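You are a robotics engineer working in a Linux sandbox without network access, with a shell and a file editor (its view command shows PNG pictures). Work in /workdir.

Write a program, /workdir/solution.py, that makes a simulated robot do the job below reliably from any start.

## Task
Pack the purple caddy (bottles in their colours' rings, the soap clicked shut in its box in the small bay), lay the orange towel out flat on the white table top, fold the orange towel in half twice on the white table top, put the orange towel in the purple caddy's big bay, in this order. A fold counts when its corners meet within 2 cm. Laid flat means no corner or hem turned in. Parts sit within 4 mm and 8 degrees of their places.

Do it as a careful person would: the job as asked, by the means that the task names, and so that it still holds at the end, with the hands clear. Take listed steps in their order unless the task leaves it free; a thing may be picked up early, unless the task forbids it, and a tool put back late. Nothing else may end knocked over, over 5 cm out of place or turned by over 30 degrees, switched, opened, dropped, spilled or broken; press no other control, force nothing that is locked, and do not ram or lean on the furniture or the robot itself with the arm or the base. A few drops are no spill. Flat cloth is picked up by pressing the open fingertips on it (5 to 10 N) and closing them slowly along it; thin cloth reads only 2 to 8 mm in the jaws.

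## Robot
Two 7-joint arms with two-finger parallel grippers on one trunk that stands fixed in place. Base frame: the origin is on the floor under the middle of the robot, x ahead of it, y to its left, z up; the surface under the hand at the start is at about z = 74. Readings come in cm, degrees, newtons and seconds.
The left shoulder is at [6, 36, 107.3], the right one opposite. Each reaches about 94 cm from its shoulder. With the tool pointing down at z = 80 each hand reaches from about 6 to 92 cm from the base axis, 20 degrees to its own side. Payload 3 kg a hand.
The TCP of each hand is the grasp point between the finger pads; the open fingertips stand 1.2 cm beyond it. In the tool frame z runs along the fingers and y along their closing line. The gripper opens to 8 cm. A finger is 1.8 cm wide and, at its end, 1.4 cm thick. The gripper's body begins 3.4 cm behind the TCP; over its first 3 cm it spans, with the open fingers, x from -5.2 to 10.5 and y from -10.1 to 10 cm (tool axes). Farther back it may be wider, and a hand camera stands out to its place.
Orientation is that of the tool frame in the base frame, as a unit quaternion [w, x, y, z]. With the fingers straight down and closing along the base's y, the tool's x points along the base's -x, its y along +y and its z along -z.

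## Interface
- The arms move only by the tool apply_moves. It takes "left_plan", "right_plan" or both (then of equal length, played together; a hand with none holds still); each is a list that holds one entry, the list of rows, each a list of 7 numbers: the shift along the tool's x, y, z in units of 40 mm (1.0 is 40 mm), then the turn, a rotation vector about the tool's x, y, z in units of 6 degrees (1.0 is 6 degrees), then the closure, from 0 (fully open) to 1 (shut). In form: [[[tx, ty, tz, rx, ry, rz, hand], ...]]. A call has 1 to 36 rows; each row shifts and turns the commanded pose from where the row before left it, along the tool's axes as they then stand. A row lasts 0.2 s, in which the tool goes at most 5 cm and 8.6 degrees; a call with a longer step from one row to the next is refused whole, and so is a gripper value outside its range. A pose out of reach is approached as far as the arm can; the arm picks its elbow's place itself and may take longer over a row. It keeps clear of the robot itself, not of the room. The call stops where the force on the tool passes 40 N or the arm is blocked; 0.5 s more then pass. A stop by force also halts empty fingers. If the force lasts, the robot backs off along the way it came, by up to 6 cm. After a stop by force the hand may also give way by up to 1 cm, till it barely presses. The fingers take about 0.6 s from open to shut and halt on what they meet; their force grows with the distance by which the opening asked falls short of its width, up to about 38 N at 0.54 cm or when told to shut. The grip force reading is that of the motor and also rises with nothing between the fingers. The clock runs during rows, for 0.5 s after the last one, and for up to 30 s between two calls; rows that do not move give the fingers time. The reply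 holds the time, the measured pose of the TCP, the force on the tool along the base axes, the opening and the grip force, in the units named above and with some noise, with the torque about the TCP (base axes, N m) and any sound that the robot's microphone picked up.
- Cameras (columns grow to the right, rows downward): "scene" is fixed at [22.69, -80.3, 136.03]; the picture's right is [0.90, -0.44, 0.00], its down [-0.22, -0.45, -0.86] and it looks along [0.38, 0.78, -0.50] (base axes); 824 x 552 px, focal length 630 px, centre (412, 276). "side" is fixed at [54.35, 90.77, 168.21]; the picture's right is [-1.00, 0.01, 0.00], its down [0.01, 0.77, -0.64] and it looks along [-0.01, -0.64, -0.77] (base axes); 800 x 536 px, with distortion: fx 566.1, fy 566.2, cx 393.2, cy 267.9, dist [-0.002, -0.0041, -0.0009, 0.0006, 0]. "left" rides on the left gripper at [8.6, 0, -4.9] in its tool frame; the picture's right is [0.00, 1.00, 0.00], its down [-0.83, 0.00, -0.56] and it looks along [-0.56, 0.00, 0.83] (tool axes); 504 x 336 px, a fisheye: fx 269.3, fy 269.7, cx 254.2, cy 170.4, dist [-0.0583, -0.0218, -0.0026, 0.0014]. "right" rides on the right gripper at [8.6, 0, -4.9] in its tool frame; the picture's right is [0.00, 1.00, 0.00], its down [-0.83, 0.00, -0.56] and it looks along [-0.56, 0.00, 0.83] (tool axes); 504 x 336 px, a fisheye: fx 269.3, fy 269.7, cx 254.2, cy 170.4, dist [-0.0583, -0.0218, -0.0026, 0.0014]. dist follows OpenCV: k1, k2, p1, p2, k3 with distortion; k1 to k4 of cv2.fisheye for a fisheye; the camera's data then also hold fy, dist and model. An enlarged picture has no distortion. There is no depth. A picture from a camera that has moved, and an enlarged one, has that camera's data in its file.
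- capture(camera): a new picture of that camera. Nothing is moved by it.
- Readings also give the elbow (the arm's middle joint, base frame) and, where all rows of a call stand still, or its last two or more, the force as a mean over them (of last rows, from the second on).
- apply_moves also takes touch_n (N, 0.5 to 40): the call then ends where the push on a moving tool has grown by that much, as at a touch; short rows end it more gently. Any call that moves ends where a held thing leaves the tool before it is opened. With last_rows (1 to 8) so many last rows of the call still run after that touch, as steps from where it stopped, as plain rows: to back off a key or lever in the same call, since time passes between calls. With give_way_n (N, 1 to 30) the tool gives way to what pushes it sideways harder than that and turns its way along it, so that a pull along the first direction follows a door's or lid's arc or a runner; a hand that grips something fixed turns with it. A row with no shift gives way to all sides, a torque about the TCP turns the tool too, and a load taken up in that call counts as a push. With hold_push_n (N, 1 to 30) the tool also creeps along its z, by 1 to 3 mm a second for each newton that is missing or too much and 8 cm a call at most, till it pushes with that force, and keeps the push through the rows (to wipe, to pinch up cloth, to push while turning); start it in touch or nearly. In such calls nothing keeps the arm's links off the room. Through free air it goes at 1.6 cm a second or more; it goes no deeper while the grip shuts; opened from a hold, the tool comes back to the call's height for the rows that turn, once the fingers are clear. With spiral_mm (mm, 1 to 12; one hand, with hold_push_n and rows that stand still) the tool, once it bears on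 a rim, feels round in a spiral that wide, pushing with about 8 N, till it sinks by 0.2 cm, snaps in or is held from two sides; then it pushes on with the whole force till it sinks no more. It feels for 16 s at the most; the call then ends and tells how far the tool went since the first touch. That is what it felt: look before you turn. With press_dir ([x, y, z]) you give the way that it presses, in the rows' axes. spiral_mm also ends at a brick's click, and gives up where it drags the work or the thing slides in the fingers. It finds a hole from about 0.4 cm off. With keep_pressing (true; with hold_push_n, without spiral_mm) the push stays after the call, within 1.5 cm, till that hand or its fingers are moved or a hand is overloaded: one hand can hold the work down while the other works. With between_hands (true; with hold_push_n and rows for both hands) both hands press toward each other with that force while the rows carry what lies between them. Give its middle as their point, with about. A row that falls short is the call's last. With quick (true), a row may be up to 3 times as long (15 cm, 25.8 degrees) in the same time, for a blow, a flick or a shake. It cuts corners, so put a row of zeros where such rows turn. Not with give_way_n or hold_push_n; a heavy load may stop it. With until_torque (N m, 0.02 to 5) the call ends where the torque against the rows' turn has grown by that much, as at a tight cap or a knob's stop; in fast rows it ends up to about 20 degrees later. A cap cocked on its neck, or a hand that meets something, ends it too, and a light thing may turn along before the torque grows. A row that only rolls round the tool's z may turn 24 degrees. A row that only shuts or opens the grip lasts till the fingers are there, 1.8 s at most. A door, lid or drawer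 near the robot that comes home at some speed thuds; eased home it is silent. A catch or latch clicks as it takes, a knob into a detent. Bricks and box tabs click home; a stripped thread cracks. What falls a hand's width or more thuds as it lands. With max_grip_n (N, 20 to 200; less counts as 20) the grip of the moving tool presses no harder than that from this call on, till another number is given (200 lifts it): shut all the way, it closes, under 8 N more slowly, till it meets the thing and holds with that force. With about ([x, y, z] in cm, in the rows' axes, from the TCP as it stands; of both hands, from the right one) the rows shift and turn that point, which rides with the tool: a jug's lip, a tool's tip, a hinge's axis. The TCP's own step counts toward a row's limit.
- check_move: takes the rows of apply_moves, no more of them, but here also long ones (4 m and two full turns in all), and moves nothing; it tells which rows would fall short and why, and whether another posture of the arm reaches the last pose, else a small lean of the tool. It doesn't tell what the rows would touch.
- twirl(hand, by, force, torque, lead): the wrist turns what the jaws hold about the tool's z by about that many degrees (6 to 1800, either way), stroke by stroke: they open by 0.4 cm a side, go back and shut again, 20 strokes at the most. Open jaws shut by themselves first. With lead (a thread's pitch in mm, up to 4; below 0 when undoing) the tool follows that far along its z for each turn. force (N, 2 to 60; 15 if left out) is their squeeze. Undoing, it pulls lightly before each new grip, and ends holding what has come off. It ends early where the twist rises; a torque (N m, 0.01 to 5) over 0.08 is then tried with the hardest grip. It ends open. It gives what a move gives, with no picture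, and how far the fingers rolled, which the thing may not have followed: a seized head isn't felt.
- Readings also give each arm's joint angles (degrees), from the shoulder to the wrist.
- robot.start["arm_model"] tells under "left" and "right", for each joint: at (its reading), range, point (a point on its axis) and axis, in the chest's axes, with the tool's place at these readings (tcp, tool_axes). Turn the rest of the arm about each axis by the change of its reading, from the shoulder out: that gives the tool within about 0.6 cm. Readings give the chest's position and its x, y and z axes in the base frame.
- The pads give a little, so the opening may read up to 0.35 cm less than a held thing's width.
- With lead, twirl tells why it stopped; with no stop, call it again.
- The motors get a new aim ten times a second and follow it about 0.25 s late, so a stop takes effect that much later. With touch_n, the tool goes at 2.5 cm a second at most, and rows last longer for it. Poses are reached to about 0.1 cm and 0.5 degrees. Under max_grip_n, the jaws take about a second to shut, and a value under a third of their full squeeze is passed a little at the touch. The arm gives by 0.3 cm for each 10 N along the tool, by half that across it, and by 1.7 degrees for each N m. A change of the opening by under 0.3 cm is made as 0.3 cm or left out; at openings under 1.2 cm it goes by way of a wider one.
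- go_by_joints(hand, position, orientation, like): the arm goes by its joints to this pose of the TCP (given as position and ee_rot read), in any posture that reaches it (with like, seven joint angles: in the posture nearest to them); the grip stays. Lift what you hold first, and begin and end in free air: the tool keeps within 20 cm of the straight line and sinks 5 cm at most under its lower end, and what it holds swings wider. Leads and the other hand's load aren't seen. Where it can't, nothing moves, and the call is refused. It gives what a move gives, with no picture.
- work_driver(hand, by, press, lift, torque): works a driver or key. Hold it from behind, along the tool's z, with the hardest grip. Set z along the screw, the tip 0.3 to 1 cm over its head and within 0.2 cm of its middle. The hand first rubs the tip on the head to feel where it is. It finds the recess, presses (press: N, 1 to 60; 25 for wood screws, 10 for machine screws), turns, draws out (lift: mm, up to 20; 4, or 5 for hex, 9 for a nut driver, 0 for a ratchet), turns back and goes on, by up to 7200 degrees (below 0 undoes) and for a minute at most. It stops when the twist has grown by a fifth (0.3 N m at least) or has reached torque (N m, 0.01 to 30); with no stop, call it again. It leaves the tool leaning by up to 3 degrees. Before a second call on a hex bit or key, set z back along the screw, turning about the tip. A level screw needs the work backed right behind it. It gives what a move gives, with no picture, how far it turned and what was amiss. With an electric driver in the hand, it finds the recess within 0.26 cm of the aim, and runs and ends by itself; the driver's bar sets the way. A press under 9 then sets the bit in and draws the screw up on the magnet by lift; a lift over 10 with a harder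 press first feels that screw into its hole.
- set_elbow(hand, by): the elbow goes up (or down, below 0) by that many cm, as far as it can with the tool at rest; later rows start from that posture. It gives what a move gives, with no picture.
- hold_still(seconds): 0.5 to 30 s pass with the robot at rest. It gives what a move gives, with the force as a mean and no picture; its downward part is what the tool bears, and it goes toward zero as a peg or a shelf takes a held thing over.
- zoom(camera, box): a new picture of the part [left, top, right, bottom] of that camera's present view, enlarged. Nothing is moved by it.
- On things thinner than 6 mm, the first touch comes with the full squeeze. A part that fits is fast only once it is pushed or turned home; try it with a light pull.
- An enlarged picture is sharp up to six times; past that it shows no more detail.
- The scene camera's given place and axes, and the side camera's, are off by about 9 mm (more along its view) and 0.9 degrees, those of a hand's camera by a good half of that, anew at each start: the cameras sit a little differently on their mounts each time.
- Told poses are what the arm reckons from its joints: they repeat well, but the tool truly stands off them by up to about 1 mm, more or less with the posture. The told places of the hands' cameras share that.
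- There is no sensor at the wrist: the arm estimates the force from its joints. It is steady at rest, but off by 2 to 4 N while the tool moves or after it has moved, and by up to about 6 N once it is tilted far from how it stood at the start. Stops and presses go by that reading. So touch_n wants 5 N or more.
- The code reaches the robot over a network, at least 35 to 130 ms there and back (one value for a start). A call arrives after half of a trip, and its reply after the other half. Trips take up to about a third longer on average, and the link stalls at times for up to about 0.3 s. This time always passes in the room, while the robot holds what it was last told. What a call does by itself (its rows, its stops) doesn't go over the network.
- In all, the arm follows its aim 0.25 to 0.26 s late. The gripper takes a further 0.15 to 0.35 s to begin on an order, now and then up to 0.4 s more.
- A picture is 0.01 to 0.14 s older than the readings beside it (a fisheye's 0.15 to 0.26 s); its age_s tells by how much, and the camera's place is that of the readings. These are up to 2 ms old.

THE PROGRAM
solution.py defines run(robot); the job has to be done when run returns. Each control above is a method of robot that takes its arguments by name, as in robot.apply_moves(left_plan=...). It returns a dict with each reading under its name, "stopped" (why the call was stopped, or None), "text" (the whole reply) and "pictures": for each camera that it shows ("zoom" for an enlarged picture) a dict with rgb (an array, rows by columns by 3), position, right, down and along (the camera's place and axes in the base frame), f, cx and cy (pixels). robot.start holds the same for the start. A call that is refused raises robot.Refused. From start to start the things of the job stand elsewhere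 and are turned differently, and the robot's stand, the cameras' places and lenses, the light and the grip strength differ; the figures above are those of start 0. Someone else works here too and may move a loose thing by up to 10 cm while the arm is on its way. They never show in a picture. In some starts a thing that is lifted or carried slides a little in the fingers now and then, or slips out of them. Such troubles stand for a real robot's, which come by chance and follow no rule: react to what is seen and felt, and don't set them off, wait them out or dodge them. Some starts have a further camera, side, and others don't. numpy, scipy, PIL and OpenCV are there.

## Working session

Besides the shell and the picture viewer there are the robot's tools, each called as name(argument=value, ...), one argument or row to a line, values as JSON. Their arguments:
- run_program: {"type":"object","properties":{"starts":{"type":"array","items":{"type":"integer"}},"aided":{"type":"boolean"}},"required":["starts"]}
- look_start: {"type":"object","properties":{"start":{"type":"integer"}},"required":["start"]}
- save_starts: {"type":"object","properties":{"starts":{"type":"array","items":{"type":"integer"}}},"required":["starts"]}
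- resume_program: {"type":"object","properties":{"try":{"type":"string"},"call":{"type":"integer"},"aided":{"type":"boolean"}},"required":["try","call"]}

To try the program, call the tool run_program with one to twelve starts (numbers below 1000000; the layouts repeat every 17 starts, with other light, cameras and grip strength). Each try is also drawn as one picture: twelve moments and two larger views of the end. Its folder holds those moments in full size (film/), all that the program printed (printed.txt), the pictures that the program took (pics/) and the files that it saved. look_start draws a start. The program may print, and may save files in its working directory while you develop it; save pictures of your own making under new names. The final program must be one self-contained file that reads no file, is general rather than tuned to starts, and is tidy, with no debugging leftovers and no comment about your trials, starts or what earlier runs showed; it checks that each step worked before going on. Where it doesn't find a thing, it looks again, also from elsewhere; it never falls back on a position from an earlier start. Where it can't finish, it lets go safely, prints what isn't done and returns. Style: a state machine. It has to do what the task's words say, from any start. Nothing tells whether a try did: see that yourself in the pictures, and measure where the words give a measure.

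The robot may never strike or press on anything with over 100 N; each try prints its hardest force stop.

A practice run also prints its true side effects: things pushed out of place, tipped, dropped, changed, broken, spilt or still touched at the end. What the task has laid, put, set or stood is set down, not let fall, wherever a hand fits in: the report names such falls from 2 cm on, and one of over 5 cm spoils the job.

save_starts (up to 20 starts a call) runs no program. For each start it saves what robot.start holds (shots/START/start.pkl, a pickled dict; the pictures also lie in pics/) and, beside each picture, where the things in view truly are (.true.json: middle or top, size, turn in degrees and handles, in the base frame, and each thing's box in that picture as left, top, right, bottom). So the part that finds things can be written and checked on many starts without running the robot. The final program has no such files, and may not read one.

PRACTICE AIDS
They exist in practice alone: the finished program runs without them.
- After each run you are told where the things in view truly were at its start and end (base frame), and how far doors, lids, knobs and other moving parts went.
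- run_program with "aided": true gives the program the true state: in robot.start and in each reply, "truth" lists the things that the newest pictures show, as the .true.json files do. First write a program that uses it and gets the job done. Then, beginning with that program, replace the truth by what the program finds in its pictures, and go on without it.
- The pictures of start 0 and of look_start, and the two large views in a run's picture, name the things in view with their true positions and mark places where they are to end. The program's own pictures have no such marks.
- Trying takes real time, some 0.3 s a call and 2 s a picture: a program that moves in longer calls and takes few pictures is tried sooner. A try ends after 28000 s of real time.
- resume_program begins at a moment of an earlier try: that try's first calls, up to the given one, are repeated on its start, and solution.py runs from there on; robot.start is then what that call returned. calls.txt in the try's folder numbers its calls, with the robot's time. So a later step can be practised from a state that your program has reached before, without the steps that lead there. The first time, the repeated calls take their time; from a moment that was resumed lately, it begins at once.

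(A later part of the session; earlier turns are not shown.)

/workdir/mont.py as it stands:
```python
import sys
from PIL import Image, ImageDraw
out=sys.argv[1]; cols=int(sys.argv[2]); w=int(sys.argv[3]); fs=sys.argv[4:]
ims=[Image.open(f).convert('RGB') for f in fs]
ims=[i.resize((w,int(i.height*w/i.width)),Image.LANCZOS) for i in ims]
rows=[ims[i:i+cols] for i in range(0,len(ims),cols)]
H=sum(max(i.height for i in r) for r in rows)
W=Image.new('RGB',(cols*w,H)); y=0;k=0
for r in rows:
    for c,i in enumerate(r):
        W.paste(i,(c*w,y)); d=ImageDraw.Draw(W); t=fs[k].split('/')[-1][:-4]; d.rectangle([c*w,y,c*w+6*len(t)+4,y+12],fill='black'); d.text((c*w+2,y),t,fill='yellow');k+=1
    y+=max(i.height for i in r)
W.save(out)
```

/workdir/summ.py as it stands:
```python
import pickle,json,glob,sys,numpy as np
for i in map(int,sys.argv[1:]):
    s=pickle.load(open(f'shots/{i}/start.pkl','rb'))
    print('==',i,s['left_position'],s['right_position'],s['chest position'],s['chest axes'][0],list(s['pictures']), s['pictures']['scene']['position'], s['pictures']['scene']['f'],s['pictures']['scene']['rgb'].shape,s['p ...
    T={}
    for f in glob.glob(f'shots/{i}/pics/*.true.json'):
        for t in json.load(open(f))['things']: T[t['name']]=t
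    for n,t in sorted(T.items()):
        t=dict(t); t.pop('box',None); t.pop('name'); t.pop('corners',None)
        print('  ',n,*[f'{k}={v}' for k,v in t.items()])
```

View /tmp/m.png

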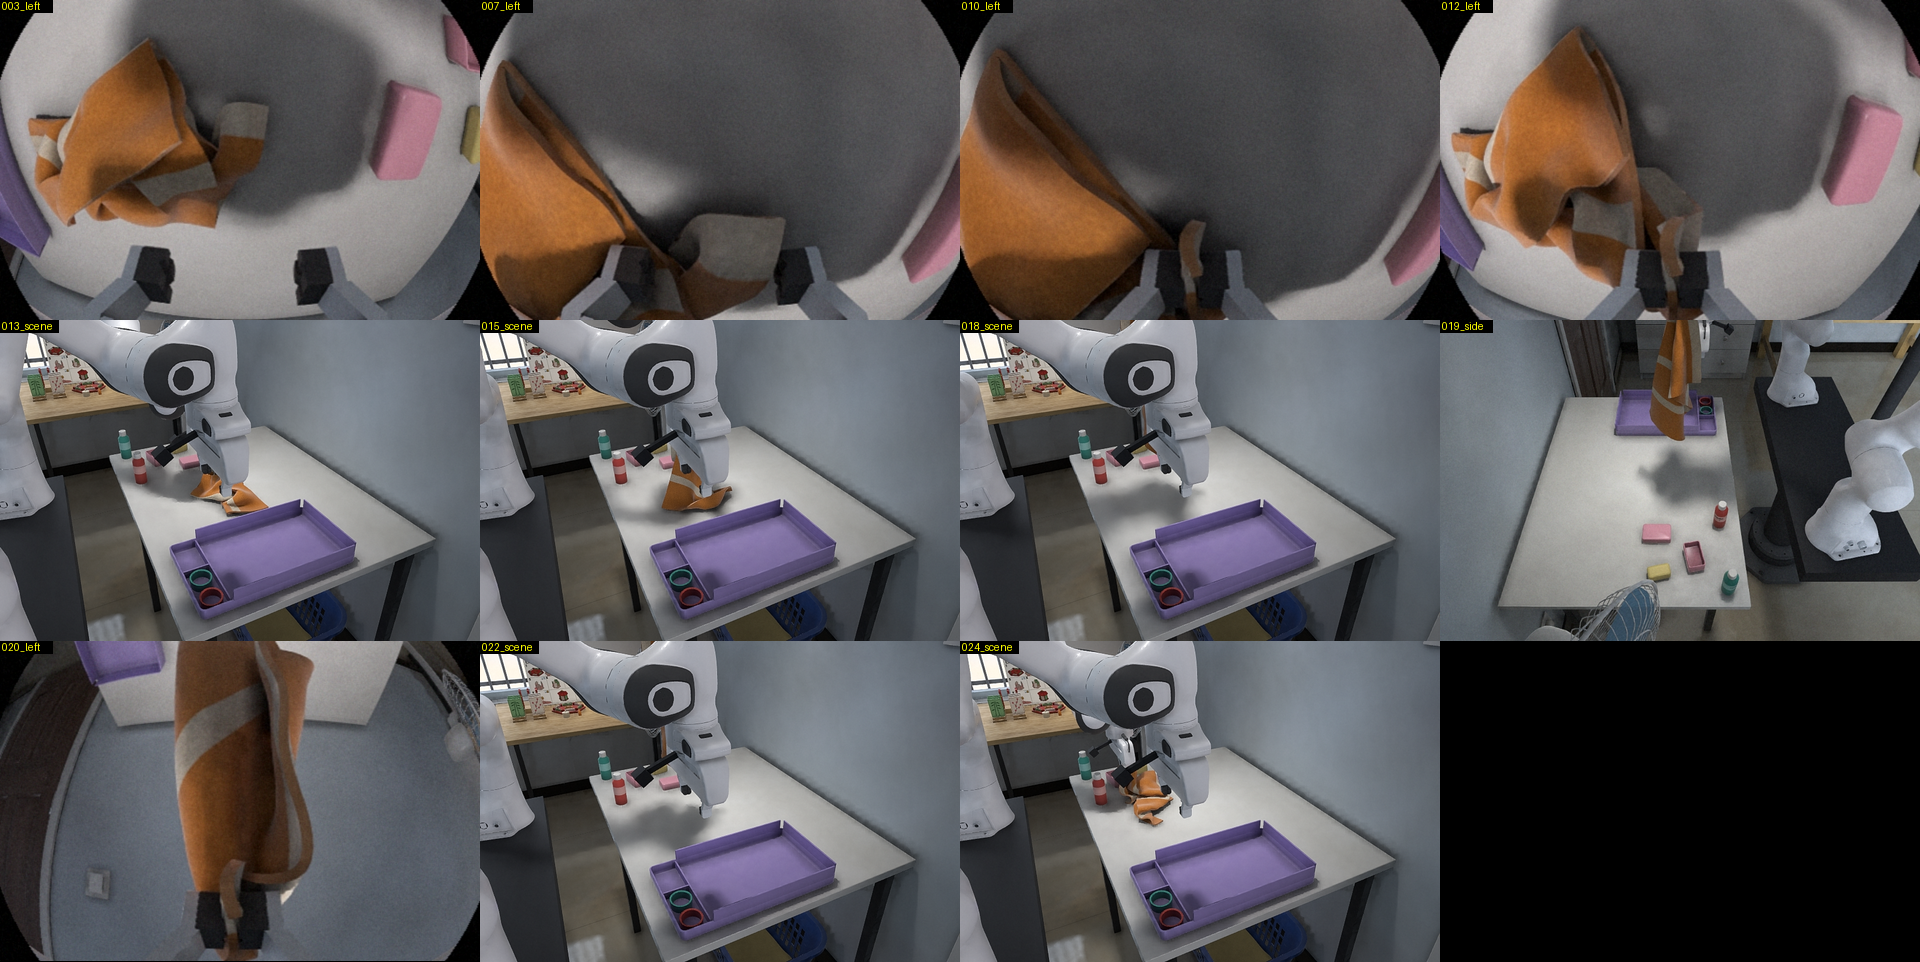

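```bash
cd /workdir && cat > dev/core.py <<'E'
"""Pack the caddy, then spread, fold and stow the towel.

Lengths are in cm and angles in degrees, in the robot's base frame.
"""
from dataclasses import dataclass, field, replace

import cv2
import numpy as np
from scipy import ndimage
from scipy.optimize import least_squares
from scipy.spatial.transform import Rotation

HANDS = ("left", "right")
SIDE = {"left": 1.0, "right": -1.0}
OTHER = {"left": "right", "right": "left"}
SHOULDER = {h: np.array([6.0, 36.0 * SIDE[h], 107.3]) for h in HANDS}
TABLE_Z = 74.0
TIP = 1.2                    # the fingertips stand this far beyond the TCP
FULL_OPENING = 8.0
UP = np.array([0.0, 0.0, 1.0])
FINGERS_DOWN = np.diag([-1.0, 1.0, -1.0])


class Setback(Exception):
    """A step did not work; the state machine looks again and goes on from there."""


# ---------------------------------------------------------------- geometry

def unit(v):
    v = np.asarray(v, float)
    return v / max(np.linalg.norm(v), 1e-9)


def norm(v):
    return float(np.linalg.norm(v))


def heading(v):
    return float(np.degrees(np.arctan2(v[1], v[0])))


def direction(angle):
    return np.array([np.cos(np.radians(angle)), np.sin(np.radians(angle))])


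def wrap(angle, period=360.0):
    return (angle + period / 2) % period - period / 2


def at(xy, z):
    return np.array([xy[0], xy[1], z], float)


def turn(rotvec):
    return Rotation.from_rotvec(np.asarray(rotvec, float), degrees=True).as_matrix()


def turn_z(angle):
    return turn([0.0, 0.0, angle])


@dataclass(frozen=True)
class Pose:
    """A tool pose: place, turn about the vertical, and the way the fingertips lean."""
    p: np.ndarray
    yaw: float = 0.0
    lean: np.ndarray = field(default_factory=lambda: np.zeros(2))

    @property
    def R(self):
        return turn([self.lean[1], -self.lean[0], 0.0]) @ turn_z(self.yaw) @ FINGERS_DOWN

    @staticmethod
    def of(p, R):
        z = R[:, 2]
        lean = unit(z[:2]) * np.degrees(np.arctan2(norm(z[:2]), -z[2]))
        level = turn([lean[1], -lean[0], 0.0]).T @ R
        return Pose(np.array(p, float), heading(-level[:, 0]), lean)

    def moved(self, shift):
        return replace(self, p=self.p + shift)

    def raised(self, height):
        return self.moved(UP * height)

    def at_height(self, z):
        return replace(self, p=at(self.p, z))

    def toward(self, other, s):
        return Pose(self.p + s * (other.p - self.p), self.yaw + s * (other.yaw - self.yaw),
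                    self.lean + s * (other.lean - self.lean))


def wrist_roll(hand, pose):
    """The tool's turn, counted from the middle of the last joint's range."""
    middle = heading(pose.p - 20.7 * pose.R[:, 2] - SHOULDER[hand]) - 45.0 * SIDE[hand]
    return wrap(pose.yaw - middle), middle


def unwound(hand, pose):
    roll, middle = wrist_roll(hand, pose)
    return replace(pose, yaw=middle + roll)


def reach_margin(hand, pose):
    """How easily the arm takes this pose, in cm; below zero it does not."""
    z = pose.R[:, 2]
    back = SHOULDER[hand] - (pose.p - 20.7 * z)
    along = back @ z
    span = np.hypot(norm(back - along * z) - 8.8, along)
    return min(70.5 - span, span - 24.0, (160.0 - abs(wrist_roll(hand, pose)[0])) / 3.0)


# ------------------------------------------------------------------- robot

class Rig:
    """The two arms, driven by poses instead of rows."""

    def __init__(self, robot):
        self.robot = robot
        self.state = dict(robot.start)
        self.opening = {h: FULL_OPENING if self.width(h) > 1.5 else 0.0 for h in HANDS}
        self.aim = {h: self.pose(h) for h in HANDS}
        self.sounds = ""

    def pose(self, hand):
        w, x, y, z = self.state[hand + "_ee_rot"]
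        R = Rotation.from_quat([x, y, z, w]).as_matrix()
        return unwound(hand, Pose.of(self.state[hand + "_position"], R))

    def width(self, hand):
        return self.state[hand + "_gripper_width"]

    def force(self, hand):
        return np.array(self.state[hand + "_force"])

    def note(self, reply):
        self.state.update(reply)
        self.sounds += " ".join(line for line in reply["text"].lower().splitlines() if "sound" in line)
        return reply

    def row(self, hand, a, b):
        Ra = a.R
        spin = Rotation.from_matrix(Ra.T @ b.R).as_rotvec(degrees=True)
        closure = 1.0 - self.opening[hand] / FULL_OPENING
        return [float(v) for v in (*(Ra.T @ (b.p - a.p) / 4.0), *(spin / 6.0), closure)]

    def play(self, plans, **options):
        """Runs the rows; returns why they stopped early, or None."""
        for first in range(0, len(next(iter(plans.values()))), 36):
            rows = {h + "_plan": [plan[first:first + 36]] for h, plan in plans.items()}
            reply = self.note(self.robot.apply_moves(**rows, **options))
            if reply["stopped"]:
                return reply["stopped"]
        return None

    def move(self, paths, step=4.5, **options):
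        """Leads each hand through its poses, all hands in step."""
        paths = {h: [unwound(h, q) for q in (path if isinstance(path, list) else [path])]
                 for h, path in paths.items()}
        now = {h: self.aim[h] for h in paths}
        plans = {h: [] for h in paths}
        for k in range(len(next(iter(paths.values())))):
            count = max(max(norm(path[k].p - now[h].p) / step,
                            np.hypot(path[k].yaw - now[h].yaw, norm(path[k].lean - now[h].lean)) / 8.0)
                        for h, path in paths.items())
            count = max(1, int(np.ceil(count)))
            for h, path in paths.items():
                line = [now[h].toward(path[k], i / count) for i in range(count + 1)]
                plans[h] += [self.row(h, a, b) for a, b in zip(line, line[1:])]
                now[h] = path[k]
        stopped = self.play(plans, **options)
        for h in paths:
            reached = self.pose(h)
            arrived = not stopped and norm(reached.p - now[h].p) < 0.6
            self.aim[h] = now[h] if arrived and "hold_push_n" not in options else reached
        return stopped

    def go(self, paths, step=4.5, **options):
        """A move through free air that has to arrive."""
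        stopped = self.move(paths, step, **options)
        for h, path in paths.items():
            goal = path[-1] if isinstance(path, list) else path
            if stopped or norm(self.pose(h).p - goal.p) > 1.5:
                raise Setback(f"the {h} hand did not get to {np.round(goal.p, 1)}: {stopped}")

    def settle(self, hand, goal):
        """Takes out what is left between the tool and its goal."""
        for _ in range(2):
            error = goal.p - self.pose(hand).p
            if norm(error) < 0.04:
                break
            self.move({hand: replace(goal, p=self.aim[hand].p + error)})

    def grip(self, openings, rows=1, **options):
        """Drives the jaws to these openings, spread over so many rows."""
        plans = {}
        for h, opening in openings.items():
            steps = np.linspace(self.opening[h] if opening < self.opening[h] else self.width(h),
                                opening, rows + 1)[1:].clip(0.0, FULL_OPENING)
            plans[h] = [[0.0] * 6 + [float(1.0 - w / FULL_OPENING)] for w in steps]
            self.opening[h] = opening
        self.play(plans, **options)

    def wait(self, seconds):
        self.note(self.robot.hold_still(seconds=seconds))
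E
cat > dev/dbg.py <<'E'

# ---- development helpers
import time as _time, pickle as _pickle
_T0 = _time.time()
def log(*a):
    print('[%4.0f]' % (_time.time() - _T0), *[np.round(x, 2).tolist() if isinstance(x, np.ndarray) else (round(x, 2) if isinstance(x, float) else x) for x in a], flush=True)
def truth(rig, cam='scene'):
    r = rig.robot.capture(camera=cam)
    return {t['name']: t for t in r.get('truth', [])}
def st(rig, tag, hands=HANDS):
    log(tag, rig.state['time_s'], *[f"{h[0]} {rig.state[h+'_position']} F{rig.state[h+'_force']} w{rig.width(h)}" for h in hands], rig.sounds, rig.state.get('stopped') and rig.state['stopped'][:90]); rig.sounds = ''
E
cat > dev/x_pack.py <<'E'

PARK = {h: Pose(np.array([28., 58. * SIDE[h], 108.]), 30. * SIDE[h]) for h in HANDS}
def best(hand, pairs, yaws):
    """pairs: list of (p, yaw) ; the same flip for all"""
    c = []
    for flip in yaws:
        for pitch in (0, 10, 20, 30, -10, -20, -30):
            ps = [Pose(np.array(p, float), y + flip, direction(y + flip) * pitch) for p, y in pairs]
            c.append((min(min(reach_margin(hand, q), reach_margin(hand, q.at_height(97)), 4) for q in ps) - abs(pitch) * 0.05 - abs(wrist_roll(hand, ps[0])[0]) * 0.001, ps))
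    return max(c, key=lambda t: t[0])

def carry(rig, hand, g, d, pre, rel, high=97., touch=True):
    rig.opening[hand] = pre
    rig.go({hand: [rig.aim[hand].at_height(max(high, rig.aim[hand].p[2])), g.at_height(high), g.raised(3)], OTHER[hand]: [PARK[OTHER[hand]]] * 3})
    rig.go({hand: g}, 1.5)
    rig.grip({hand: 0.0}); st(rig, 'grip', [hand])
    rig.go({hand: [g.at_height(high), d.at_height(high), d.raised(3.5)]}); rig.settle(hand, d.raised(3.5)); st(rig, 'above', [hand])
    rig.robot.capture(camera=hand)
    rig.move({hand: d.raised(-0.3 if touch else 0)}, 0.4, touch_n=8); st(rig, 'down', [hand])
    rig.grip({hand: rel}); st(rig, 'rel', [hand])
    rig.go({hand: rig.aim[hand].at_height(high - 5)})
    rig.robot.capture(camera=hand)

def pack(rig):
    T = {t['name']: t for t in rig.robot.start['truth']}
    C = np.array(T['bath caddy']['centre'])
    relay = [C[0] - 17, C[1] + 22]
    def transfer(p, yaw, z, q, qyaw, qz, flips, pre, rel, lock=False):
        opts = []
        for h in HANDS:
            for f in ((0, 180) if not lock else (0,)):
                for f2 in (0, 180) if lock else (0,):
                    m, ps = best(h, [(at(p, z), yaw + f2), (at(q, qz), qyaw + f)], flips if not lock else (0,))
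                    opts.append((m, h, ps))
        m, h, ps = max(opts, key=lambda t: t[0])
        if m > 0: carry(rig, h, *ps, pre, rel); return
        m, ps = best('left', [(at(p, z), yaw), (at(relay, z), -90)], (0, 180)); log('relay', m)
        carry(rig, 'left', *ps, pre, rel)
        m, ps = max([best('right', [(at(relay, z), -90 + f), (at(q, qz), qyaw)], (0,) if lock else flips) for f in (0, 180)], key=lambda t: t[0])
        carry(rig, 'right', *ps, pre, rel)
    transfer(T['rinse bottle']['centre'], 0, 82.2, C + [-16.4, -8.0, 0], 0, 82.7, (0, 90, -90), 6.5, 5.0)
    transfer(T['shampoo bottle']['centre'], 0, 82.2, C + [-16.4, -2.1, 0], 90, 82.7, (0, 180), 6.5, 5.0)
    s, b, l = T['soap bar'], T['soap box'], T['soap box lid']
    m, ps = max([best('left', [(at(s['centre'], 77.2), s['yaw'] + f), (at(b['centre'], 79.0), b['yaw'])], (0, 180)) for f in (0, 180)], key=lambda t: t[0])
    carry(rig, 'left', *ps, 5.5, 5.0, 90., touch=False)
    m, ps = max([best('left', [(at(l['centre'], 76.2), l['yaw'] + f), (at(b['centre'], 77.4), b['yaw'])], (0, 180)) for f in (0, 180)], key=lambda t: t[0])
    carry(rig, 'left', *ps, 7.5, 7.0, 90.)
    t = truth(rig, 'left'); log(t.get('soap box lid'), t.get('soap box'), t.get('soap bar'))
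    rig.opening['left'] = 1.0
    rig.go({'left': ps[1].at_height(82)})
    rig.move({'left': ps[1].at_height(78)}, 0.2, touch_n=30); st(rig, 'press', ['left']); print(rig.state['text'])
    rig.go({'left': ps[1].at_height(88)})
    t = truth(rig, 'left'); log(t.get('soap box lid'), t.get('soap box'), t.get('soap bar'))
    transfer(b['centre'], b['yaw'], 78.0, C + [-16.4, 6.2, 0], -90, 78.5, (0,), 7.5, 7.0, lock=True)
    rig.go({h: PARK[h] for h in HANDS})
    t = truth(rig); log(t)

def run(robot):
    rig = Rig(robot)
    pack(rig)
E
cat dev/core.py dev/dbg.py dev/x_pack.py > solution.py
```

```text
(no output)
```

run_program(
  starts=[0,1],
  aided=true,
)

```text
start 0: the program ran to its end; ended at 105 s after 61 calls; force stops 0; side effects: none; picture: runs/004_start0/film.png
truly, at the start (base frame, cm): soap box middle [48.9, 44.8, 75.8], turned 101.0 degrees; soap bar middle [59.1, 49.7, 75.7], turned 12.0 degrees; shampoo bottle middle [39.5, 53.9, 79.5], turned -143.0 degrees; rinse bottle middle [40.2, 32.2, 79.5], turned 154.0 degrees; soap box lid middle [60.2, 36.6, 75.3], turned 179.0 degrees; orange towel middle [62.9, 10.8, 76.5], its own corners [[58.4, 23.5, 75.6], [63.6, 11.7, 74.3], [70.8, -1.9, 74.3], [59.1, 18.1, 79.2]], 24% lying open; white table top top [68.5, 12.5, 74.0], turned -90.0 degrees; purple caddy's big bay top [61.4, -20.0, 74.5], turned -90.0 degrees; bath caddy middle [58.0, -20.0, 76.9], turned -90.0 degrees
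truly, at the end (base frame, cm): soap box middle [41.2, -13.8, 76.3], turned 90.0 degrees; soap bar middle [41.5, -13.9, 77.4], turned 90.0 degrees; shampoo bottle middle [41.7, -21.9, 80.0], turned 127.0 degrees; rinse bottle middle [41.4, -28.1, 80.0], turned -26.0 degrees; soap box lid middle [41.2, -13.9, 79.0], turned 90.0 degrees; orange towel middle [62.9, 10.8, 76.5], its own corners [[58.4, 23.5, 75.6], [63.6, 11.7, 74.3], [70.8, -1.9, 74.3], [59.1, 18.1, 79.2]], 24% lying open; white table top top [68.5, 12.5, 74.0], turned -90.0 degrees; purple caddy's big bay top [61.4, -20.0, 74.5], turned -90.0 degrees
truly, parts that move: floor fan vanes turns from 0 (shut) to 180 (open) degrees: 0 at the start, 0 to 0 on the way, 0 at the end
_joint angles: [-9.4, -52.4, -30.7, 155.8, -25.0, 73.8, 8.0]
right_elbow: [-15.11, -36.8, 132.19]
left joints allow a turn about the tool's z of: [160.0, -250.0]
chest position: [-0.01, 0.0, 107.3]
chest axes: [[1.0, 0.0, 0.0002], [0.0, 1.0, 0.0001], [-0.0002, -0.0001, 1.0]]
heard: snap
stopped in row 12 (left hand): the force on the tool changed by as much as was asked; the commanded pose now lies on the row's line, as far along as the tool got
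[  85] {'name': 'soap box lid', 'centre': [48.9, 44.8, 78.5], 'size': [8.9, 5.7, 2.6], 'yaw': 101.0, 'tilt': 0, 'foot_top_z': [77.2, 79.8]} {'name': 'soap box', 'centre': [48.9, 44.8, 75.8], 'size': [8.2, 5.0, 3.6], 'yaw': 101.0, 'tilt': 0, 'foot_top_z': [74.0, 77.6]} {'name': 'soap bar', 'centre': [49.1, 44.7, 76.9], 'size': [6.6, 3.6, 3.4], 'yaw': 101.0, 'tilt': 0, 'foot_top_z': [75.2, 78.6]}
[  89] grip 87.7 l [48.78, 44.77, 77.9] F[0.7, -0.5, 1.2] w5.65  None
[  98] above 94.7 l [41.6, -13.82, 82.06] F[0.9, -1.4, -1.2] w5.65  None
[ 102] down 97.8 l [41.28, -13.84, 78.4] F[1.0, -0.8, 0.8] w5.65  stopped in row 11 (left hand): the force on the tool changed by as much as was asked; the 
[ 103] rel 99.1 l [41.28, -13.84, 78.4] F[1.2, -0.5, 0.7] w6.95  None
[ 108] {'soap box': {'name': 'soap box', 'centre': [41.2, -13.8, 76.3], 'size': [8.2, 5.0, 3.6], 'yaw': 90.0, 'tilt': 0, 'foot_top_z': [74.5, 78.1]}, 'soap bar': {'name': 'soap bar', 'centre': [41.5, -13.9, 77.4], 'size': [6.6, 3.6, 3.4], 'yaw': 90.0, 'tilt': 0, 'foot_top_z': [75.7, 79.1]}, 'shampoo bottle': {'name': 'shampoo bottle', 'centre': [41.7, -21.9, 80.0], 'size': [4.0, 4.0, 11.0], 'yaw': 127.0, 'tilt': 0, 'foot_top_z': [74.5, 85.5]}, 'rinse bottle': {'name': 'rinse bottle', 'centre': [41.4, -28.1, 80.0], 'size': [4.0, 4.0, 11.0], 'yaw': -26.0, 'tilt': 0, 'foot_top_z': [74.5, 85.5]}, 'soap box lid': {'name': 'soap box lid', 'centre': [41.2, -13.9, 79.0], 'size': [8.9, 5.7, 2.6], 'yaw': 90.0, 'tilt': 0, 'foot_top_z': [77.7, 80.3]}, 'orange towel': {'name': 'orange towel', 'centre': [62.9, 10.8, 76.5], 'corners': [[58.4, 23.5, 75.6], [58.0, 0.0, 75.3], [70.8, -1.9, 74.3], [70.5, 19.2, 75.9]], 'top_z': 82.3, 'own_corners': [[58.4, 23.5, 75.6], [63.6, 11.7, 74.3], [70.8, -1.9, 74.3], [59.1, 18.1, 79.2]], 'lies_open':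 0.24}, 'white table top': {'name': 'white table top', 'top': [68.5, 12.5, 74.0], 'size': [92.0, 69.0], 'yaw': -90.0}, "purple caddy's big bay": {'name': "purple caddy's big bay", 'top': [61.4, -20.0, 74.5], 'size': [22.2, 32.4], 'yaw': -90.0}}

start 1: the program crashed; ended at 49 s after 24 calls; force stops 1, the hardest at 40 N; side effects: fan is still touched; picture: runs/004_start1/film.png
truly, at the start (base frame, cm): soap box middle [63.3, 25.2, 75.8], turned 122.0 degrees; soap bar middle [78.8, 27.1, 75.7], turned 25.0 degrees; shampoo bottle middle [42.2, 25.0, 79.5], turned 119.0 degrees; rinse bottle middle [53.7, 26.7, 79.5], turned -72.0 degrees; soap box lid middle [44.3, 13.5, 75.3], turned 47.0 degrees; orange towel middle [59.1, -8.5, 76.2], its own corners [[54.5, 3.9, 74.4], [60.7, -8.2, 74.3], [68.2, -21.4, 74.4], [54.5, -0.7, 77.3]], 26% lying open; white table top top [68.5, -7.5, 74.0], turned -90.0 degrees; purple caddy's big bay top [61.4, -40.0, 74.5], turned -90.0 degrees; bath caddy middle [58.0, -40.0, 76.9], turned -90.0 degrees; floor fan vanes middle [68.8, 61.9, 99.0], turned to 0.0 degrees (shut 0.0, open 180.0)
truly, at the end (base frame, cm): soap box middle [63.3, 25.2, 75.8], turned 122.0 degrees; soap bar middle [78.8, 27.1, 75.7], turned 25.0 degrees; shampoo bottle middle [41.6, -42.4, 80.0], turned -150.0 degrees; rinse bottle middle [41.7, -48.4, 80.0], turned -71.0 degrees; soap box lid middle [44.3, 13.5, 75.3], turned 47.0 degrees; orange towel middle [59.1, -8.5, 76.2], its own corners [[54.5, 3.9, 74.4], [60.7, -8.2, 74.3], [68.2, -21.4, 74.4], [54.5, -0.7, 77.3]], 26% lying open; white table top top [68.5, -7.5, 74.0], turned -90.0 degrees; purple caddy's big bay top [61.3, -40.1, 74.5], turned -90.0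 degrees; floor fan vanes middle [69.9, 60.7, 99.1], turned to 0.2 degrees (shut 0.0, open 180.0)
truly, parts that move: floor fan vanes turns from 0 (shut) to 180 (open) degrees: 0 at the start, 0 to 0.2 on the way, 0.2 at the end
[   6] grip 8.6 r [53.64, 26.71, 82.18] F[0.6, 0.5, 1.6] w3.92  None
[  13] above 15.6 r [41.6, -48.09, 86.21] F[1.1, -0.2, 2.2] w3.92  None
[  17] down 18.4 r [41.67, -48.01, 82.68] F[1.0, -0.3, 2.0] w3.92  stopped in row 10 (right hand): the force on the tool changed by as much as was asked; the
[  19] rel 19.6 r [41.66, -48.01, 82.68] F[0.7, -0.4, 2.0] w5.02  None
[  27] grip 28.7 r [42.39, 24.97, 82.18] F[-1.1, -1.0, 2.4] w3.89  None
[  39] above 39.8 r [41.64, -42.09, 86.18] F[-1.0, -1.6, -0.8] w3.89  None
[  43] down 42.7 r [41.58, -42.18, 82.68] F[0.2, -0.5, 3.9] w3.89  stopped in row 10 (right hand): the force on the tool changed by as much as was asked; the
[  44] rel 43.7 r [41.57, -42.18, 82.67] F[-0.2, -0.4, 2.5] w4.99  None
Traceback (most recent call last):
  File "solution.py", line 278, in run
    pack(rig)
    ~~~~^^^^^
  File "solution.py", line 263, in pack
    carry(rig, 'left', *ps, 5.5, 5.0, 90., touch=False)
    ~~~~~^^^^^^^^^^^^^^^^^^^^^^^^^^^^^^^^^^^^^^^^^^^^^^
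  File "solution.py", line 232, in carry
    rig.go({hand: [rig.aim[hand].at_height(max(high, rig.aim[hand].p[2])), g.at_height(high), g.raised(3)], OTHER[hand]: [PARK[OTHER[hand]]] * 3})
    ~~~~~~^^^^^^^^^^^^^^^^^^^^^^^^^^^^^^^^^^^^^^^^^^^^^^^^^^^^^^^^^^^^^^^^^^^^^^^^^^^^^^^^^^^^^^^^^^^^^^^^^^^^^^^^^^^^^^^^^^^^^^^^^^^^^^^^^^^^^^^^
  File "solution.py", line 186, in go
    raise Setback(f"the {h} hand did not get to {np.round(goal.p, 1)}: {stopped}")
<run_path>.Setback: the left hand did not get to [78.8 27.1 80.2]: stopped in row 18 (left hand): the force on the tool passed its limit at 40 N (the readings are from after the stop); the commanded pose is now the measured one
```

```bash
cd /workdir; ls runs; for d in $(ls -d runs/* | tail -2); do cut -c1-420 $d/printed.txt | grep -v -e '^right' -e '^left_[ejfg]' -e '^chest' | head -70; done
```

```text
002_start0
003_start0
004_start0
004_start1
[   5] grip 7.9 l [40.17, 32.18, 82.23] F[0.4, -1.0, 0.8] w3.92  None
[  14] above 15.5 l [41.59, -28.02, 86.18] F[-0.1, -1.5, -1.5] w3.92  None
[  19] down 18.6 l [41.47, -28.1, 82.76] F[0.5, -1.0, 1.6] w3.92  stopped in row 10 (left hand): the force on the tool changed by as much as was asked; the 
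[  20] rel 19.8 l [41.47, -28.09, 82.76] F[0.0, -1.0, 1.4] w5.03  None
[  28] grip 29.8 l [39.65, 54.0, 82.13] F[1.7, -0.9, 1.6] w3.9  None
[  36] above 36.8 l [41.63, -22.15, 86.22] F[1.1, -1.7, 0.4] w3.9  None
[  39] down 39.5 l [41.7, -22.06, 82.62] F[-0.7, -0.9, 6.0] w3.9  None
[  41] rel 41.0 l [41.71, -22.05, 82.62] F[-0.2, -1.1, 1.5] w5.0  None
[  48] grip 49.8 l [59.22, 49.75, 77.08] F[-0.5, -0.1, 1.4] w3.55  None
[  54] above 55.6 l [48.87, 44.8, 82.53] F[0.1, -0.8, -0.2] w3.55  None
[  57] down 58.1 l [49.05, 44.87, 78.88] F[0.1, -0.2, 1.0] w3.55  None
[  58] rel 59.1 l [49.04, 44.87, 78.88] F[-0.1, -0.1, 1.7] w4.95  None
[  66] grip 67.6 l [60.36, 36.67, 76.09] F[0.2, -1.2, 1.5] w5.65  None
[  73] above 73.3 l [48.92, 44.87, 80.99] F[1.2, -0.9, 0.7] w5.65  None
[  76] down 75.0 l [48.95, 44.82, 79.69] F[1.1, -1.7, 0.6] w5.65  stopped in row 5 (left hand): the force on the tool changed by as much as was asked; the c
[  77] rel 76.2 l [48.95, 44.82, 79.68] F[1.2, -1.7, 0.3] w7.05  None
[  79] {'name': 'soap box lid', 'centre': [48.9, 44.8, 78.5], 'size': [8.9, 5.7, 2.6], 'yaw': 101.0, 'tilt': 0, 'foot_top_z': [77.2, 79.8]} {'name': 'soap box', 'centre': [48.9, 44.8, 75.8], 'size': [8.2, 5.0, 3.6], 'yaw': 101.0, 'tilt': 0, 'foot_top_z': [74.0, 77.6]} {'name': 'soap bar', 'centre': [49.1, 44.7, 76.9], 'size': [6.6, 3.6, 3.4], 'yaw': 101.0, 'tilt': 0, 'foot_top_z': [75.2, 78.6]}
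[  82] press 81.8 l [49.01, 44.83, 81.05] F[0.8, -0.3, 4.1] w0.95  stopped in row 12 (left hand): the force on the tool changed by as much as was asked; the 
time_s: 81.8
left_position: [49.01, 44.83, 81.05]
left joints allow a turn about the tool's z of: [160.0, -250.0]
heard: snap
stopped in row 12 (left hand): the force on the tool changed by as much as was asked; the commanded pose now lies on the row's line, as far along as the tool got
[  85] {'name': 'soap box lid', 'centre': [48.9, 44.8, 78.5], 'size': [8.9, 5.7, 2.6], 'yaw': 101.0, 'tilt': 0, 'foot_top_z': [77.2, 79.8]} {'name': 'soap box', 'centre': [48.9, 44.8, 75.8], 'size': [8.2, 5.0, 3.6], 'yaw': 101.0, 'tilt': 0, 'foot_top_z': [74.0, 77.6]} {'name': 'soap bar', 'centre': [49.1, 44.7, 76.9], 'size': [6.6, 3.6, 3.4], 'yaw': 101.0, 'tilt': 0, 'foot_top_z': [75.2, 78.6]}
[  89] grip 87.7 l [48.78, 44.77, 77.9] F[0.7, -0.5, 1.2] w5.65  None
[  98] above 94.7 l [41.6, -13.82, 82.06] F[0.9, -1.4, -1.2] w5.65  None
[ 102] down 97.8 l [41.28, -13.84, 78.4] F[1.0, -0.8, 0.8] w5.65  stopped in row 11 (left hand): the force on the tool changed by as much as was asked; the 
[ 103] rel 99.1 l [41.28, -13.84, 78.4] F[1.2, -0.5, 0.7] w6.95  None
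[ 108] {'soap box': {'name': 'soap box', 'centre': [41.2, -13.8, 76.3], 'size': [8.2, 5.0, 3.6], 'yaw': 90.0, 'tilt': 0, 'foot_top_z': [74.5, 78.1]}, 'soap bar': {'name': 'soap bar', 'centre': [41.5, -13.9, 77.4], 'size': [6.6, 3.6, 3.4], 'yaw': 90.0, 'tilt': 0, 'foot_top_z': [75.7, 79.1]}, 'shampoo bottle': {'name': 'shampoo bottle', 'centre': [41.7, -21.9, 80.0], 'size': [4.0, 4.0, 11.0], 'yaw': 127.0, 'tilt': 0, '
[   6] grip 8.6 r [53.64, 26.71, 82.18] F[0.6, 0.5, 1.6] w3.92  None
[  13] above 15.6 r [41.6, -48.09, 86.21] F[1.1, -0.2, 2.2] w3.92  None
[  17] down 18.4 r [41.67, -48.01, 82.68] F[1.0, -0.3, 2.0] w3.92  stopped in row 10 (right hand): the force on the tool changed by as much as was asked; the
[  19] rel 19.6 r [41.66, -48.01, 82.68] F[0.7, -0.4, 2.0] w5.02  None
[  27] grip 28.7 r [42.39, 24.97, 82.18] F[-1.1, -1.0, 2.4] w3.89  None
[  39] above 39.8 r [41.64, -42.09, 86.18] F[-1.0, -1.6, -0.8] w3.89  None
[  43] down 42.7 r [41.58, -42.18, 82.68] F[0.2, -0.5, 3.9] w3.89  stopped in row 10 (right hand): the force on the tool changed by as much as was asked; the
[  44] rel 43.7 r [41.57, -42.18, 82.67] F[-0.2, -0.4, 2.5] w4.99  None
Traceback (most recent call last):
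  File "solution.py", line 278, in run
    pack(rig)
    ~~~~^^^^^
  File "solution.py", line 263, in pack
    carry(rig, 'left', *ps, 5.5, 5.0, 90., touch=False)
    ~~~~~^^^^^^^^^^^^^^^^^^^^^^^^^^^^^^^^^^^^^^^^^^^^^^
  File "solution.py", line 232, in carry
    rig.go({hand: [rig.aim[hand].at_height(max(high, rig.aim[hand].p[2])), g.at_height(high), g.raised(3)], OTHER[hand]: [PARK[OTHER[hand]]] * 3})
    ~~~~~~^^^^^^^^^^^^^^^^^^^^^^^^^^^^^^^^^^^^^^^^^^^^^^^^^^^^^^^^^^^^^^^^^^^^^^^^^^^^^^^^^^^^^^^^^^^^^^^^^^^^^^^^^^^^^^^^^^^^^^^^^^^^^^^^^^^^^^^^
  File "solution.py", line 186, in go
    raise Setback(f"the {h} hand did not get to {np.round(goal.p, 1)}: {stopped}")
<run_path>.Setback: the left hand did not get to [78.8 27.1 80.2]: stopped in row 18 (left hand): the force on the tool passed its limit at 40 N (the readings are from after the stop); the commanded pose is now the measured one
```

```bash
cd /workdir; P=runs/004_start0/pics; ls -l --time-style=full-iso runs/004_start*/printed.txt runs/004_start*/solution.py | cut -c30-; python3 mont.py /tmp/m.png 4 480 $(ls $P/*.png | grep -v 000_ | tail -12)
```

```text
7 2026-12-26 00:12:20.877863961 +0000 runs/004_start0/printed.txt
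1 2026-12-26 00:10:31.852145697 +0000 runs/004_start0/solution.py
2 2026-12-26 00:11:21.033866649 +0000 runs/004_start1/printed.txt
1 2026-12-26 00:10:31.633063922 +0000 runs/004_start1/solution.py
```

View /tmp/m.png

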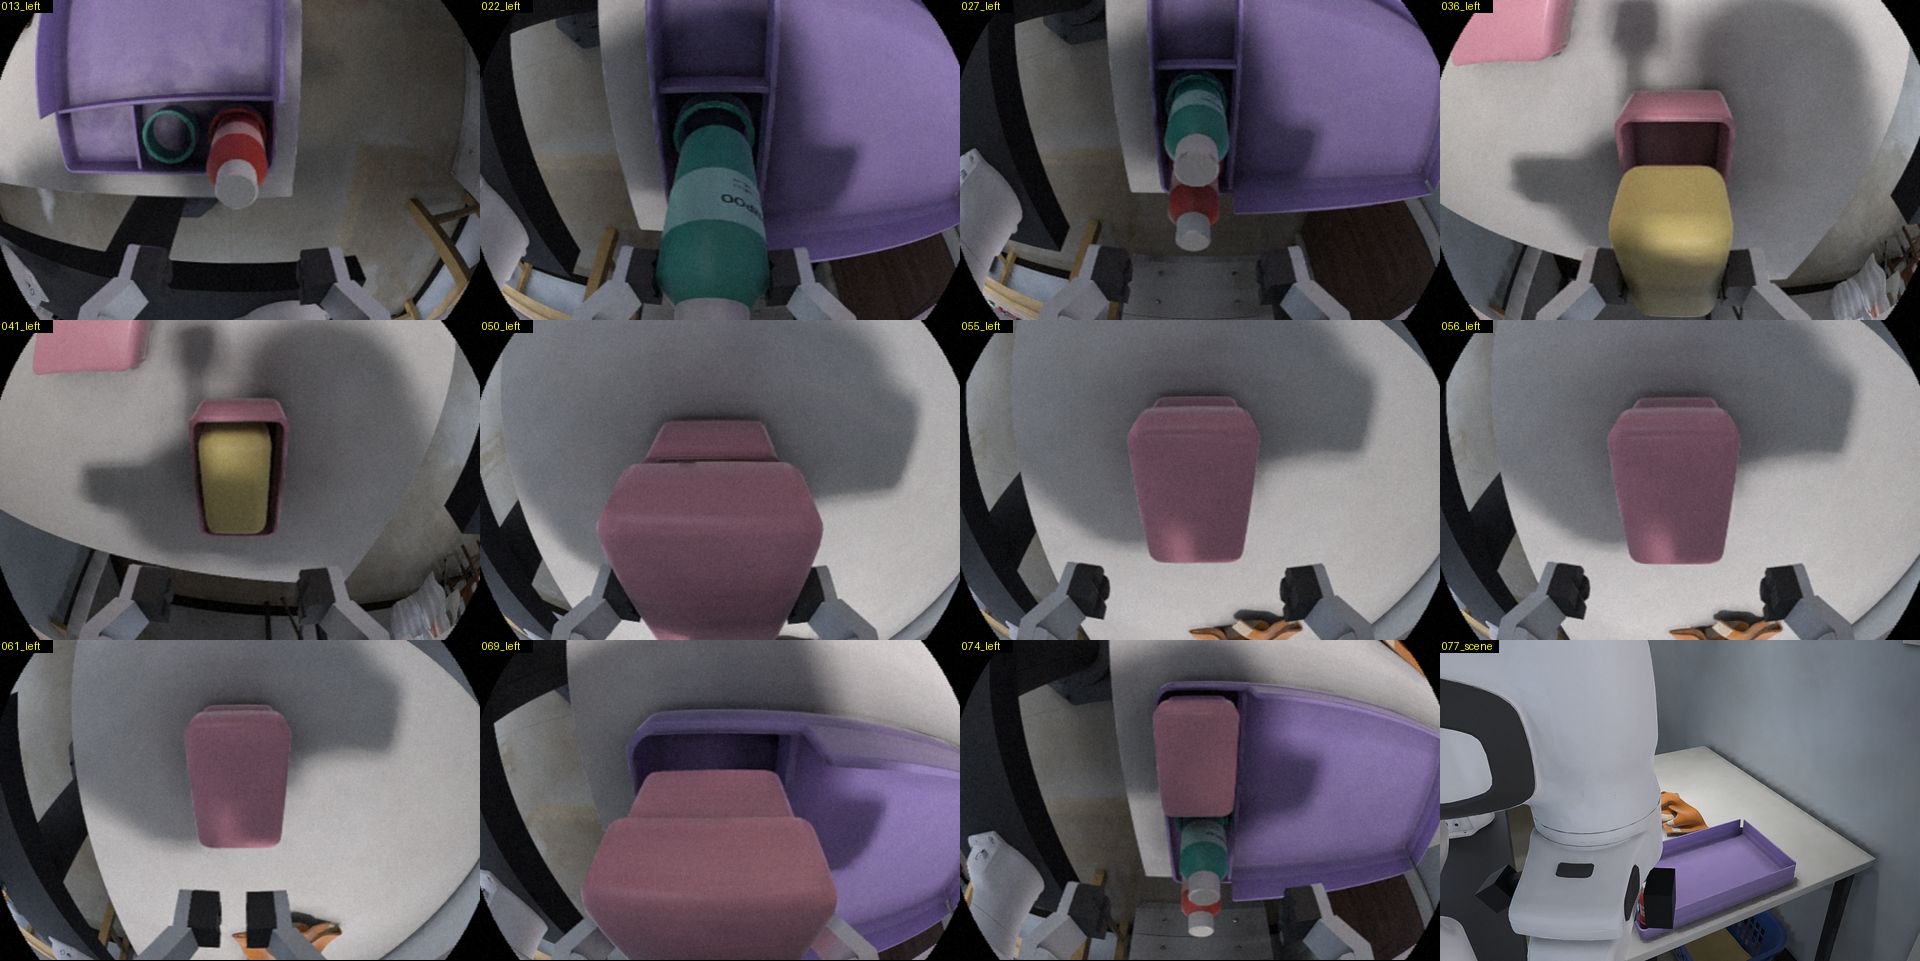

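```bash
cd /workdir
sed -i 's/if "sound" in line/if line.startswith("heard")/' dev/core.py
cat > dev/x_cloth.py <<'E'

PARK = {h: Pose(np.array([28., 50. * SIDE[h], 108.]), 10. * SIDE[h]) for h in HANDS}
def corners(rig, tag='', cam='scene'):
    t = truth(rig, cam).get('orange towel')
    if t is None:
        t = truth(rig, 'side').get('orange towel')
    if t is None: log(tag, 'no truth'); return None
    log(tag, t['own_corners'], 'open', t.get('lies_open'), 'top', t['top_z'], {k: v for k, v in t.items() if k not in ('own_corners', 'lies_open', 'top_z', 'name', 'corners', 'centre')})
    return np.array(t['own_corners'])

def pinch(rig, poses, w=4.0, z0=77.0, push=7, rows=8):
    for h in poses: rig.opening[h] = w
    rig.go({h: [q.at_height(max(86, min(rig.aim[h].p[2], 92))), q.at_height(z0)] for h, q in poses.items()})
    rig.move({h: q.at_height(75.6) for h, q in poses.items()}, 0.8)
    st(rig, 'down', poses)
    plans = {h: [[0.] * 6 + [float(1 - x / 8)] for x in [w] + list(np.linspace(w, 0, rows))] + [[0.] * 6 + [1.]] for h in poses}
    rig.play(plans, hold_push_n=push)
    for h in poses: rig.opening[h] = 0.; rig.aim[h] = replace(rig.aim[h], p=rig.pose(h).p)
    st(rig, 'pinched', poses)

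def flip(hand, p, yaw, lean=np.zeros(2), pref=0):
    return max([Pose(np.array(p, float), yaw + f, lean) for f in (0, 180)], key=lambda q: -abs(wrap(q.yaw - pref)))

def overview(rig, h, xy, z=112):
    rig.go({h: [rig.aim[h].at_height(max(95, rig.aim[h].p[2])), Pose(at(xy, z), 0, np.array([-20., 0]))]})
    return corners(rig, 'view', h)
E
cat dev/core.py dev/dbg.py dev/x_cloth.py - > solution.py <<'E'

def run(robot):
    rig = Rig(robot); C = np.array([58., -20.]); X = 52.
    rig.go({'left': Pose(np.array([45., 25, 100]))})
    c = overview(rig, 'left', [60, 12])
    # S1: top of the heap
    rig.opening['left'] = 6
    rig.go({'left': [Pose(np.array([62., 11, 90])), Pose(np.array([62., 11, 83]))]})
    rig.move({'left': Pose(np.array([62., 11, 76]))}, 0.6, touch_n=7); st(rig, 'touch', ['left'])
    rig.grip({'left': 0}, 5); st(rig, 'grip', ['left'])
    rig.go({'left': [Pose(np.array([60., 10, 100])), Pose(np.array([X, C[1] + 24, 134]))]}); rig.wait(1)
    corners(rig, 'hang', 'side')
    rig.go({'left': Pose(np.array([X, C[1] + 70, 84]))}, 3)
    rig.grip({'left': 5})
    c = overview(rig, 'left', [X, C[1] + 48])
    k = np.argmin(c[:, 1]); tip = c[k]
    rig.go({'left': PARK['left'], 'right': Pose(at(tip, 95))})
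    pinch(rig, {'right': flip('right', tip + [0, 2.5, 0], 90, pref=90)})
    rig.robot.capture(camera='right')
    rig.go({'right': [rig.aim['right'].moved([0, 5, 15]), Pose(np.array([X-5, C[1] + 45, 138]), 90, np.array([10., 25.]))]}); rig.wait(1)
    corners(rig, 'hang', 'side')
    rig.go({'right': Pose(np.array([X, C[1] + 10, 102]), 90)}, 3)
    c = overview(rig, 'left', [X, C[1] + 48])
    tip = c[(k + 2) % 4]
    pinch(rig, {'left': flip('left', tip + [0, -2.5, 0], 90, pref=-90)})
    rig.robot.capture(camera='left')
    mid = C[1] + 45
    rig.go({'left': Pose(np.array([X-8, mid + 25.5, 108]), -90), 'right': Pose(np.array([X-8, mid - 25.5, 108]), 90)}, 3); rig.wait(1)
    st(rig, 'stretched'); corners(rig, 'hang', 'side'); corners(rig, 'hang', 'scene')
    rig.go({'left': [Pose(np.array([X-10, mid + 25.5, 102]), -90), Pose(np.array([X+20, mid + 25.5, 78]), -90)], 'right': [Pose(np.array([X-10, mid - 25.5, 102]), 90), Pose(np.array([X+20, mid - 25.5, 78]), 90)]}, 3)
    corners(rig, 'laid', 'side')
    rig.grip({'left': 5})
    c = overview(rig, 'left', [X+3, mid+8])
E
```

```text
(no output)
```

resume_program(
  try="004_start0",
  call=61,
  aided=true,
)

```text
start 0: the program crashed; ended at 139 s after 14 calls; force stops 0; side effects: none; picture: runs/005_start0/film.png
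truly, at the start (base frame, cm): soap box middle [48.9, 44.8, 75.8], turned 101.0 degrees; soap bar middle [59.1, 49.7, 75.7], turned 12.0 degrees; shampoo bottle middle [39.5, 53.9, 79.5], turned -143.0 degrees; rinse bottle middle [40.2, 32.2, 79.5], turned 154.0 degrees; soap box lid middle [60.2, 36.6, 75.3], turned 179.0 degrees; orange towel middle [62.9, 10.8, 76.5], its own corners [[58.4, 23.5, 75.6], [63.6, 11.7, 74.3], [70.8, -1.9, 74.3], [59.1, 18.1, 79.2]], 24% lying open; white table top top [68.5, 12.5, 74.0], turned -90.0 degrees; purple caddy's big bay top [61.4, -20.0, 74.5], turned -90.0 degrees; bath caddy middle [58.0, -20.0, 76.9], turned -90.0 degrees
truly, at the end (base frame, cm): soap box middle [41.2, -13.8, 76.3], turned 90.0 degrees; shampoo bottle middle [41.7, -21.9, 80.0], turned 127.0 degrees; rinse bottle middle [41.4, -28.1, 80.0], turned -26.0 degrees; soap box lid middle [41.2, -13.9, 79.0], turned 90.0 degrees; orange towel middle [52.7, 50.6, 76.7], its own corners [[56.6, 46.1, 74.3], [51.0, 51.6, 76.6], [60.7, 41.1, 74.6], [47.9, 57.5, 75.1]], 23% lying open; white table top top [68.5, 12.5, 74.0], turned -90.0 degrees; purple caddy's big bay top [61.4, -20.0, 74.5], turned -90.0 degrees
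truly, parts that move: floor fan vanes turns from 0 (shut) to 180 (open) degrees: 0 at the start, 0 to 0 on the way, 0 at the end
[  97] view [[58.4, 23.5, 75.6], [63.6, 11.7, 74.3], [70.8, -1.9, 74.3], [59.1, 18.1, 79.2]] open 0.24 top 82.3 {}
[ 105] touch 114.5 l [61.86, 10.84, 77.55] F[0.9, -1.4, 3.3] w5.95  stopped in row 11 (left hand): the force on the tool changed by as much as was asked; the 
[ 115] grip 118.8 l [61.84, 10.96, 77.46] F[0.5, -1.0, 3.5] w1.3  None
[ 130] hang [[56.3, 7.8, 115.7], [52.8, 4.1, 129.1], [61.5, -1.1, 121.7], [51.3, 9.0, 132.2]] open 0.15 top 135.7 {}
[ 148] view [[56.6, 46.1, 74.3], [51.0, 51.6, 76.6], [60.7, 41.1, 74.6], [47.9, 57.5, 75.1]] open 0.23 top 82.3 {}
Traceback (most recent call last):
  File "solution.py", line 261, in run
    rig.go({'left': PARK['left'], 'right': Pose(at(tip, 95))})
    ~~~~~~^^^^^^^^^^^^^^^^^^^^^^^^^^^^^^^^^^^^^^^^^^^^^^^^^^^^
  File "solution.py", line 186, in go
    raise Setback(f"the {h} hand did not get to {np.round(goal.p, 1)}: {stopped}")
<run_path>.Setback: the left hand did not get to [ 28.  50. 108.]: None
```

```bash
cd /workdir; P=runs/005_start0/pics; ls $P | grep png | tr '\n' ' '; tail -5 runs/005_start0/calls.txt; python3 mont.py /tmp/m.png 3 504 $(ls $P/*.png | tail -3)
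```

```text
078_scene.png 081_left.png 089_side.png 094_left.png 71 129.3 s apply_moves
72 130.5 s apply_moves
73 133.2 s apply_moves
74 133.4 s capture
75 138.7 s apply_moves
```

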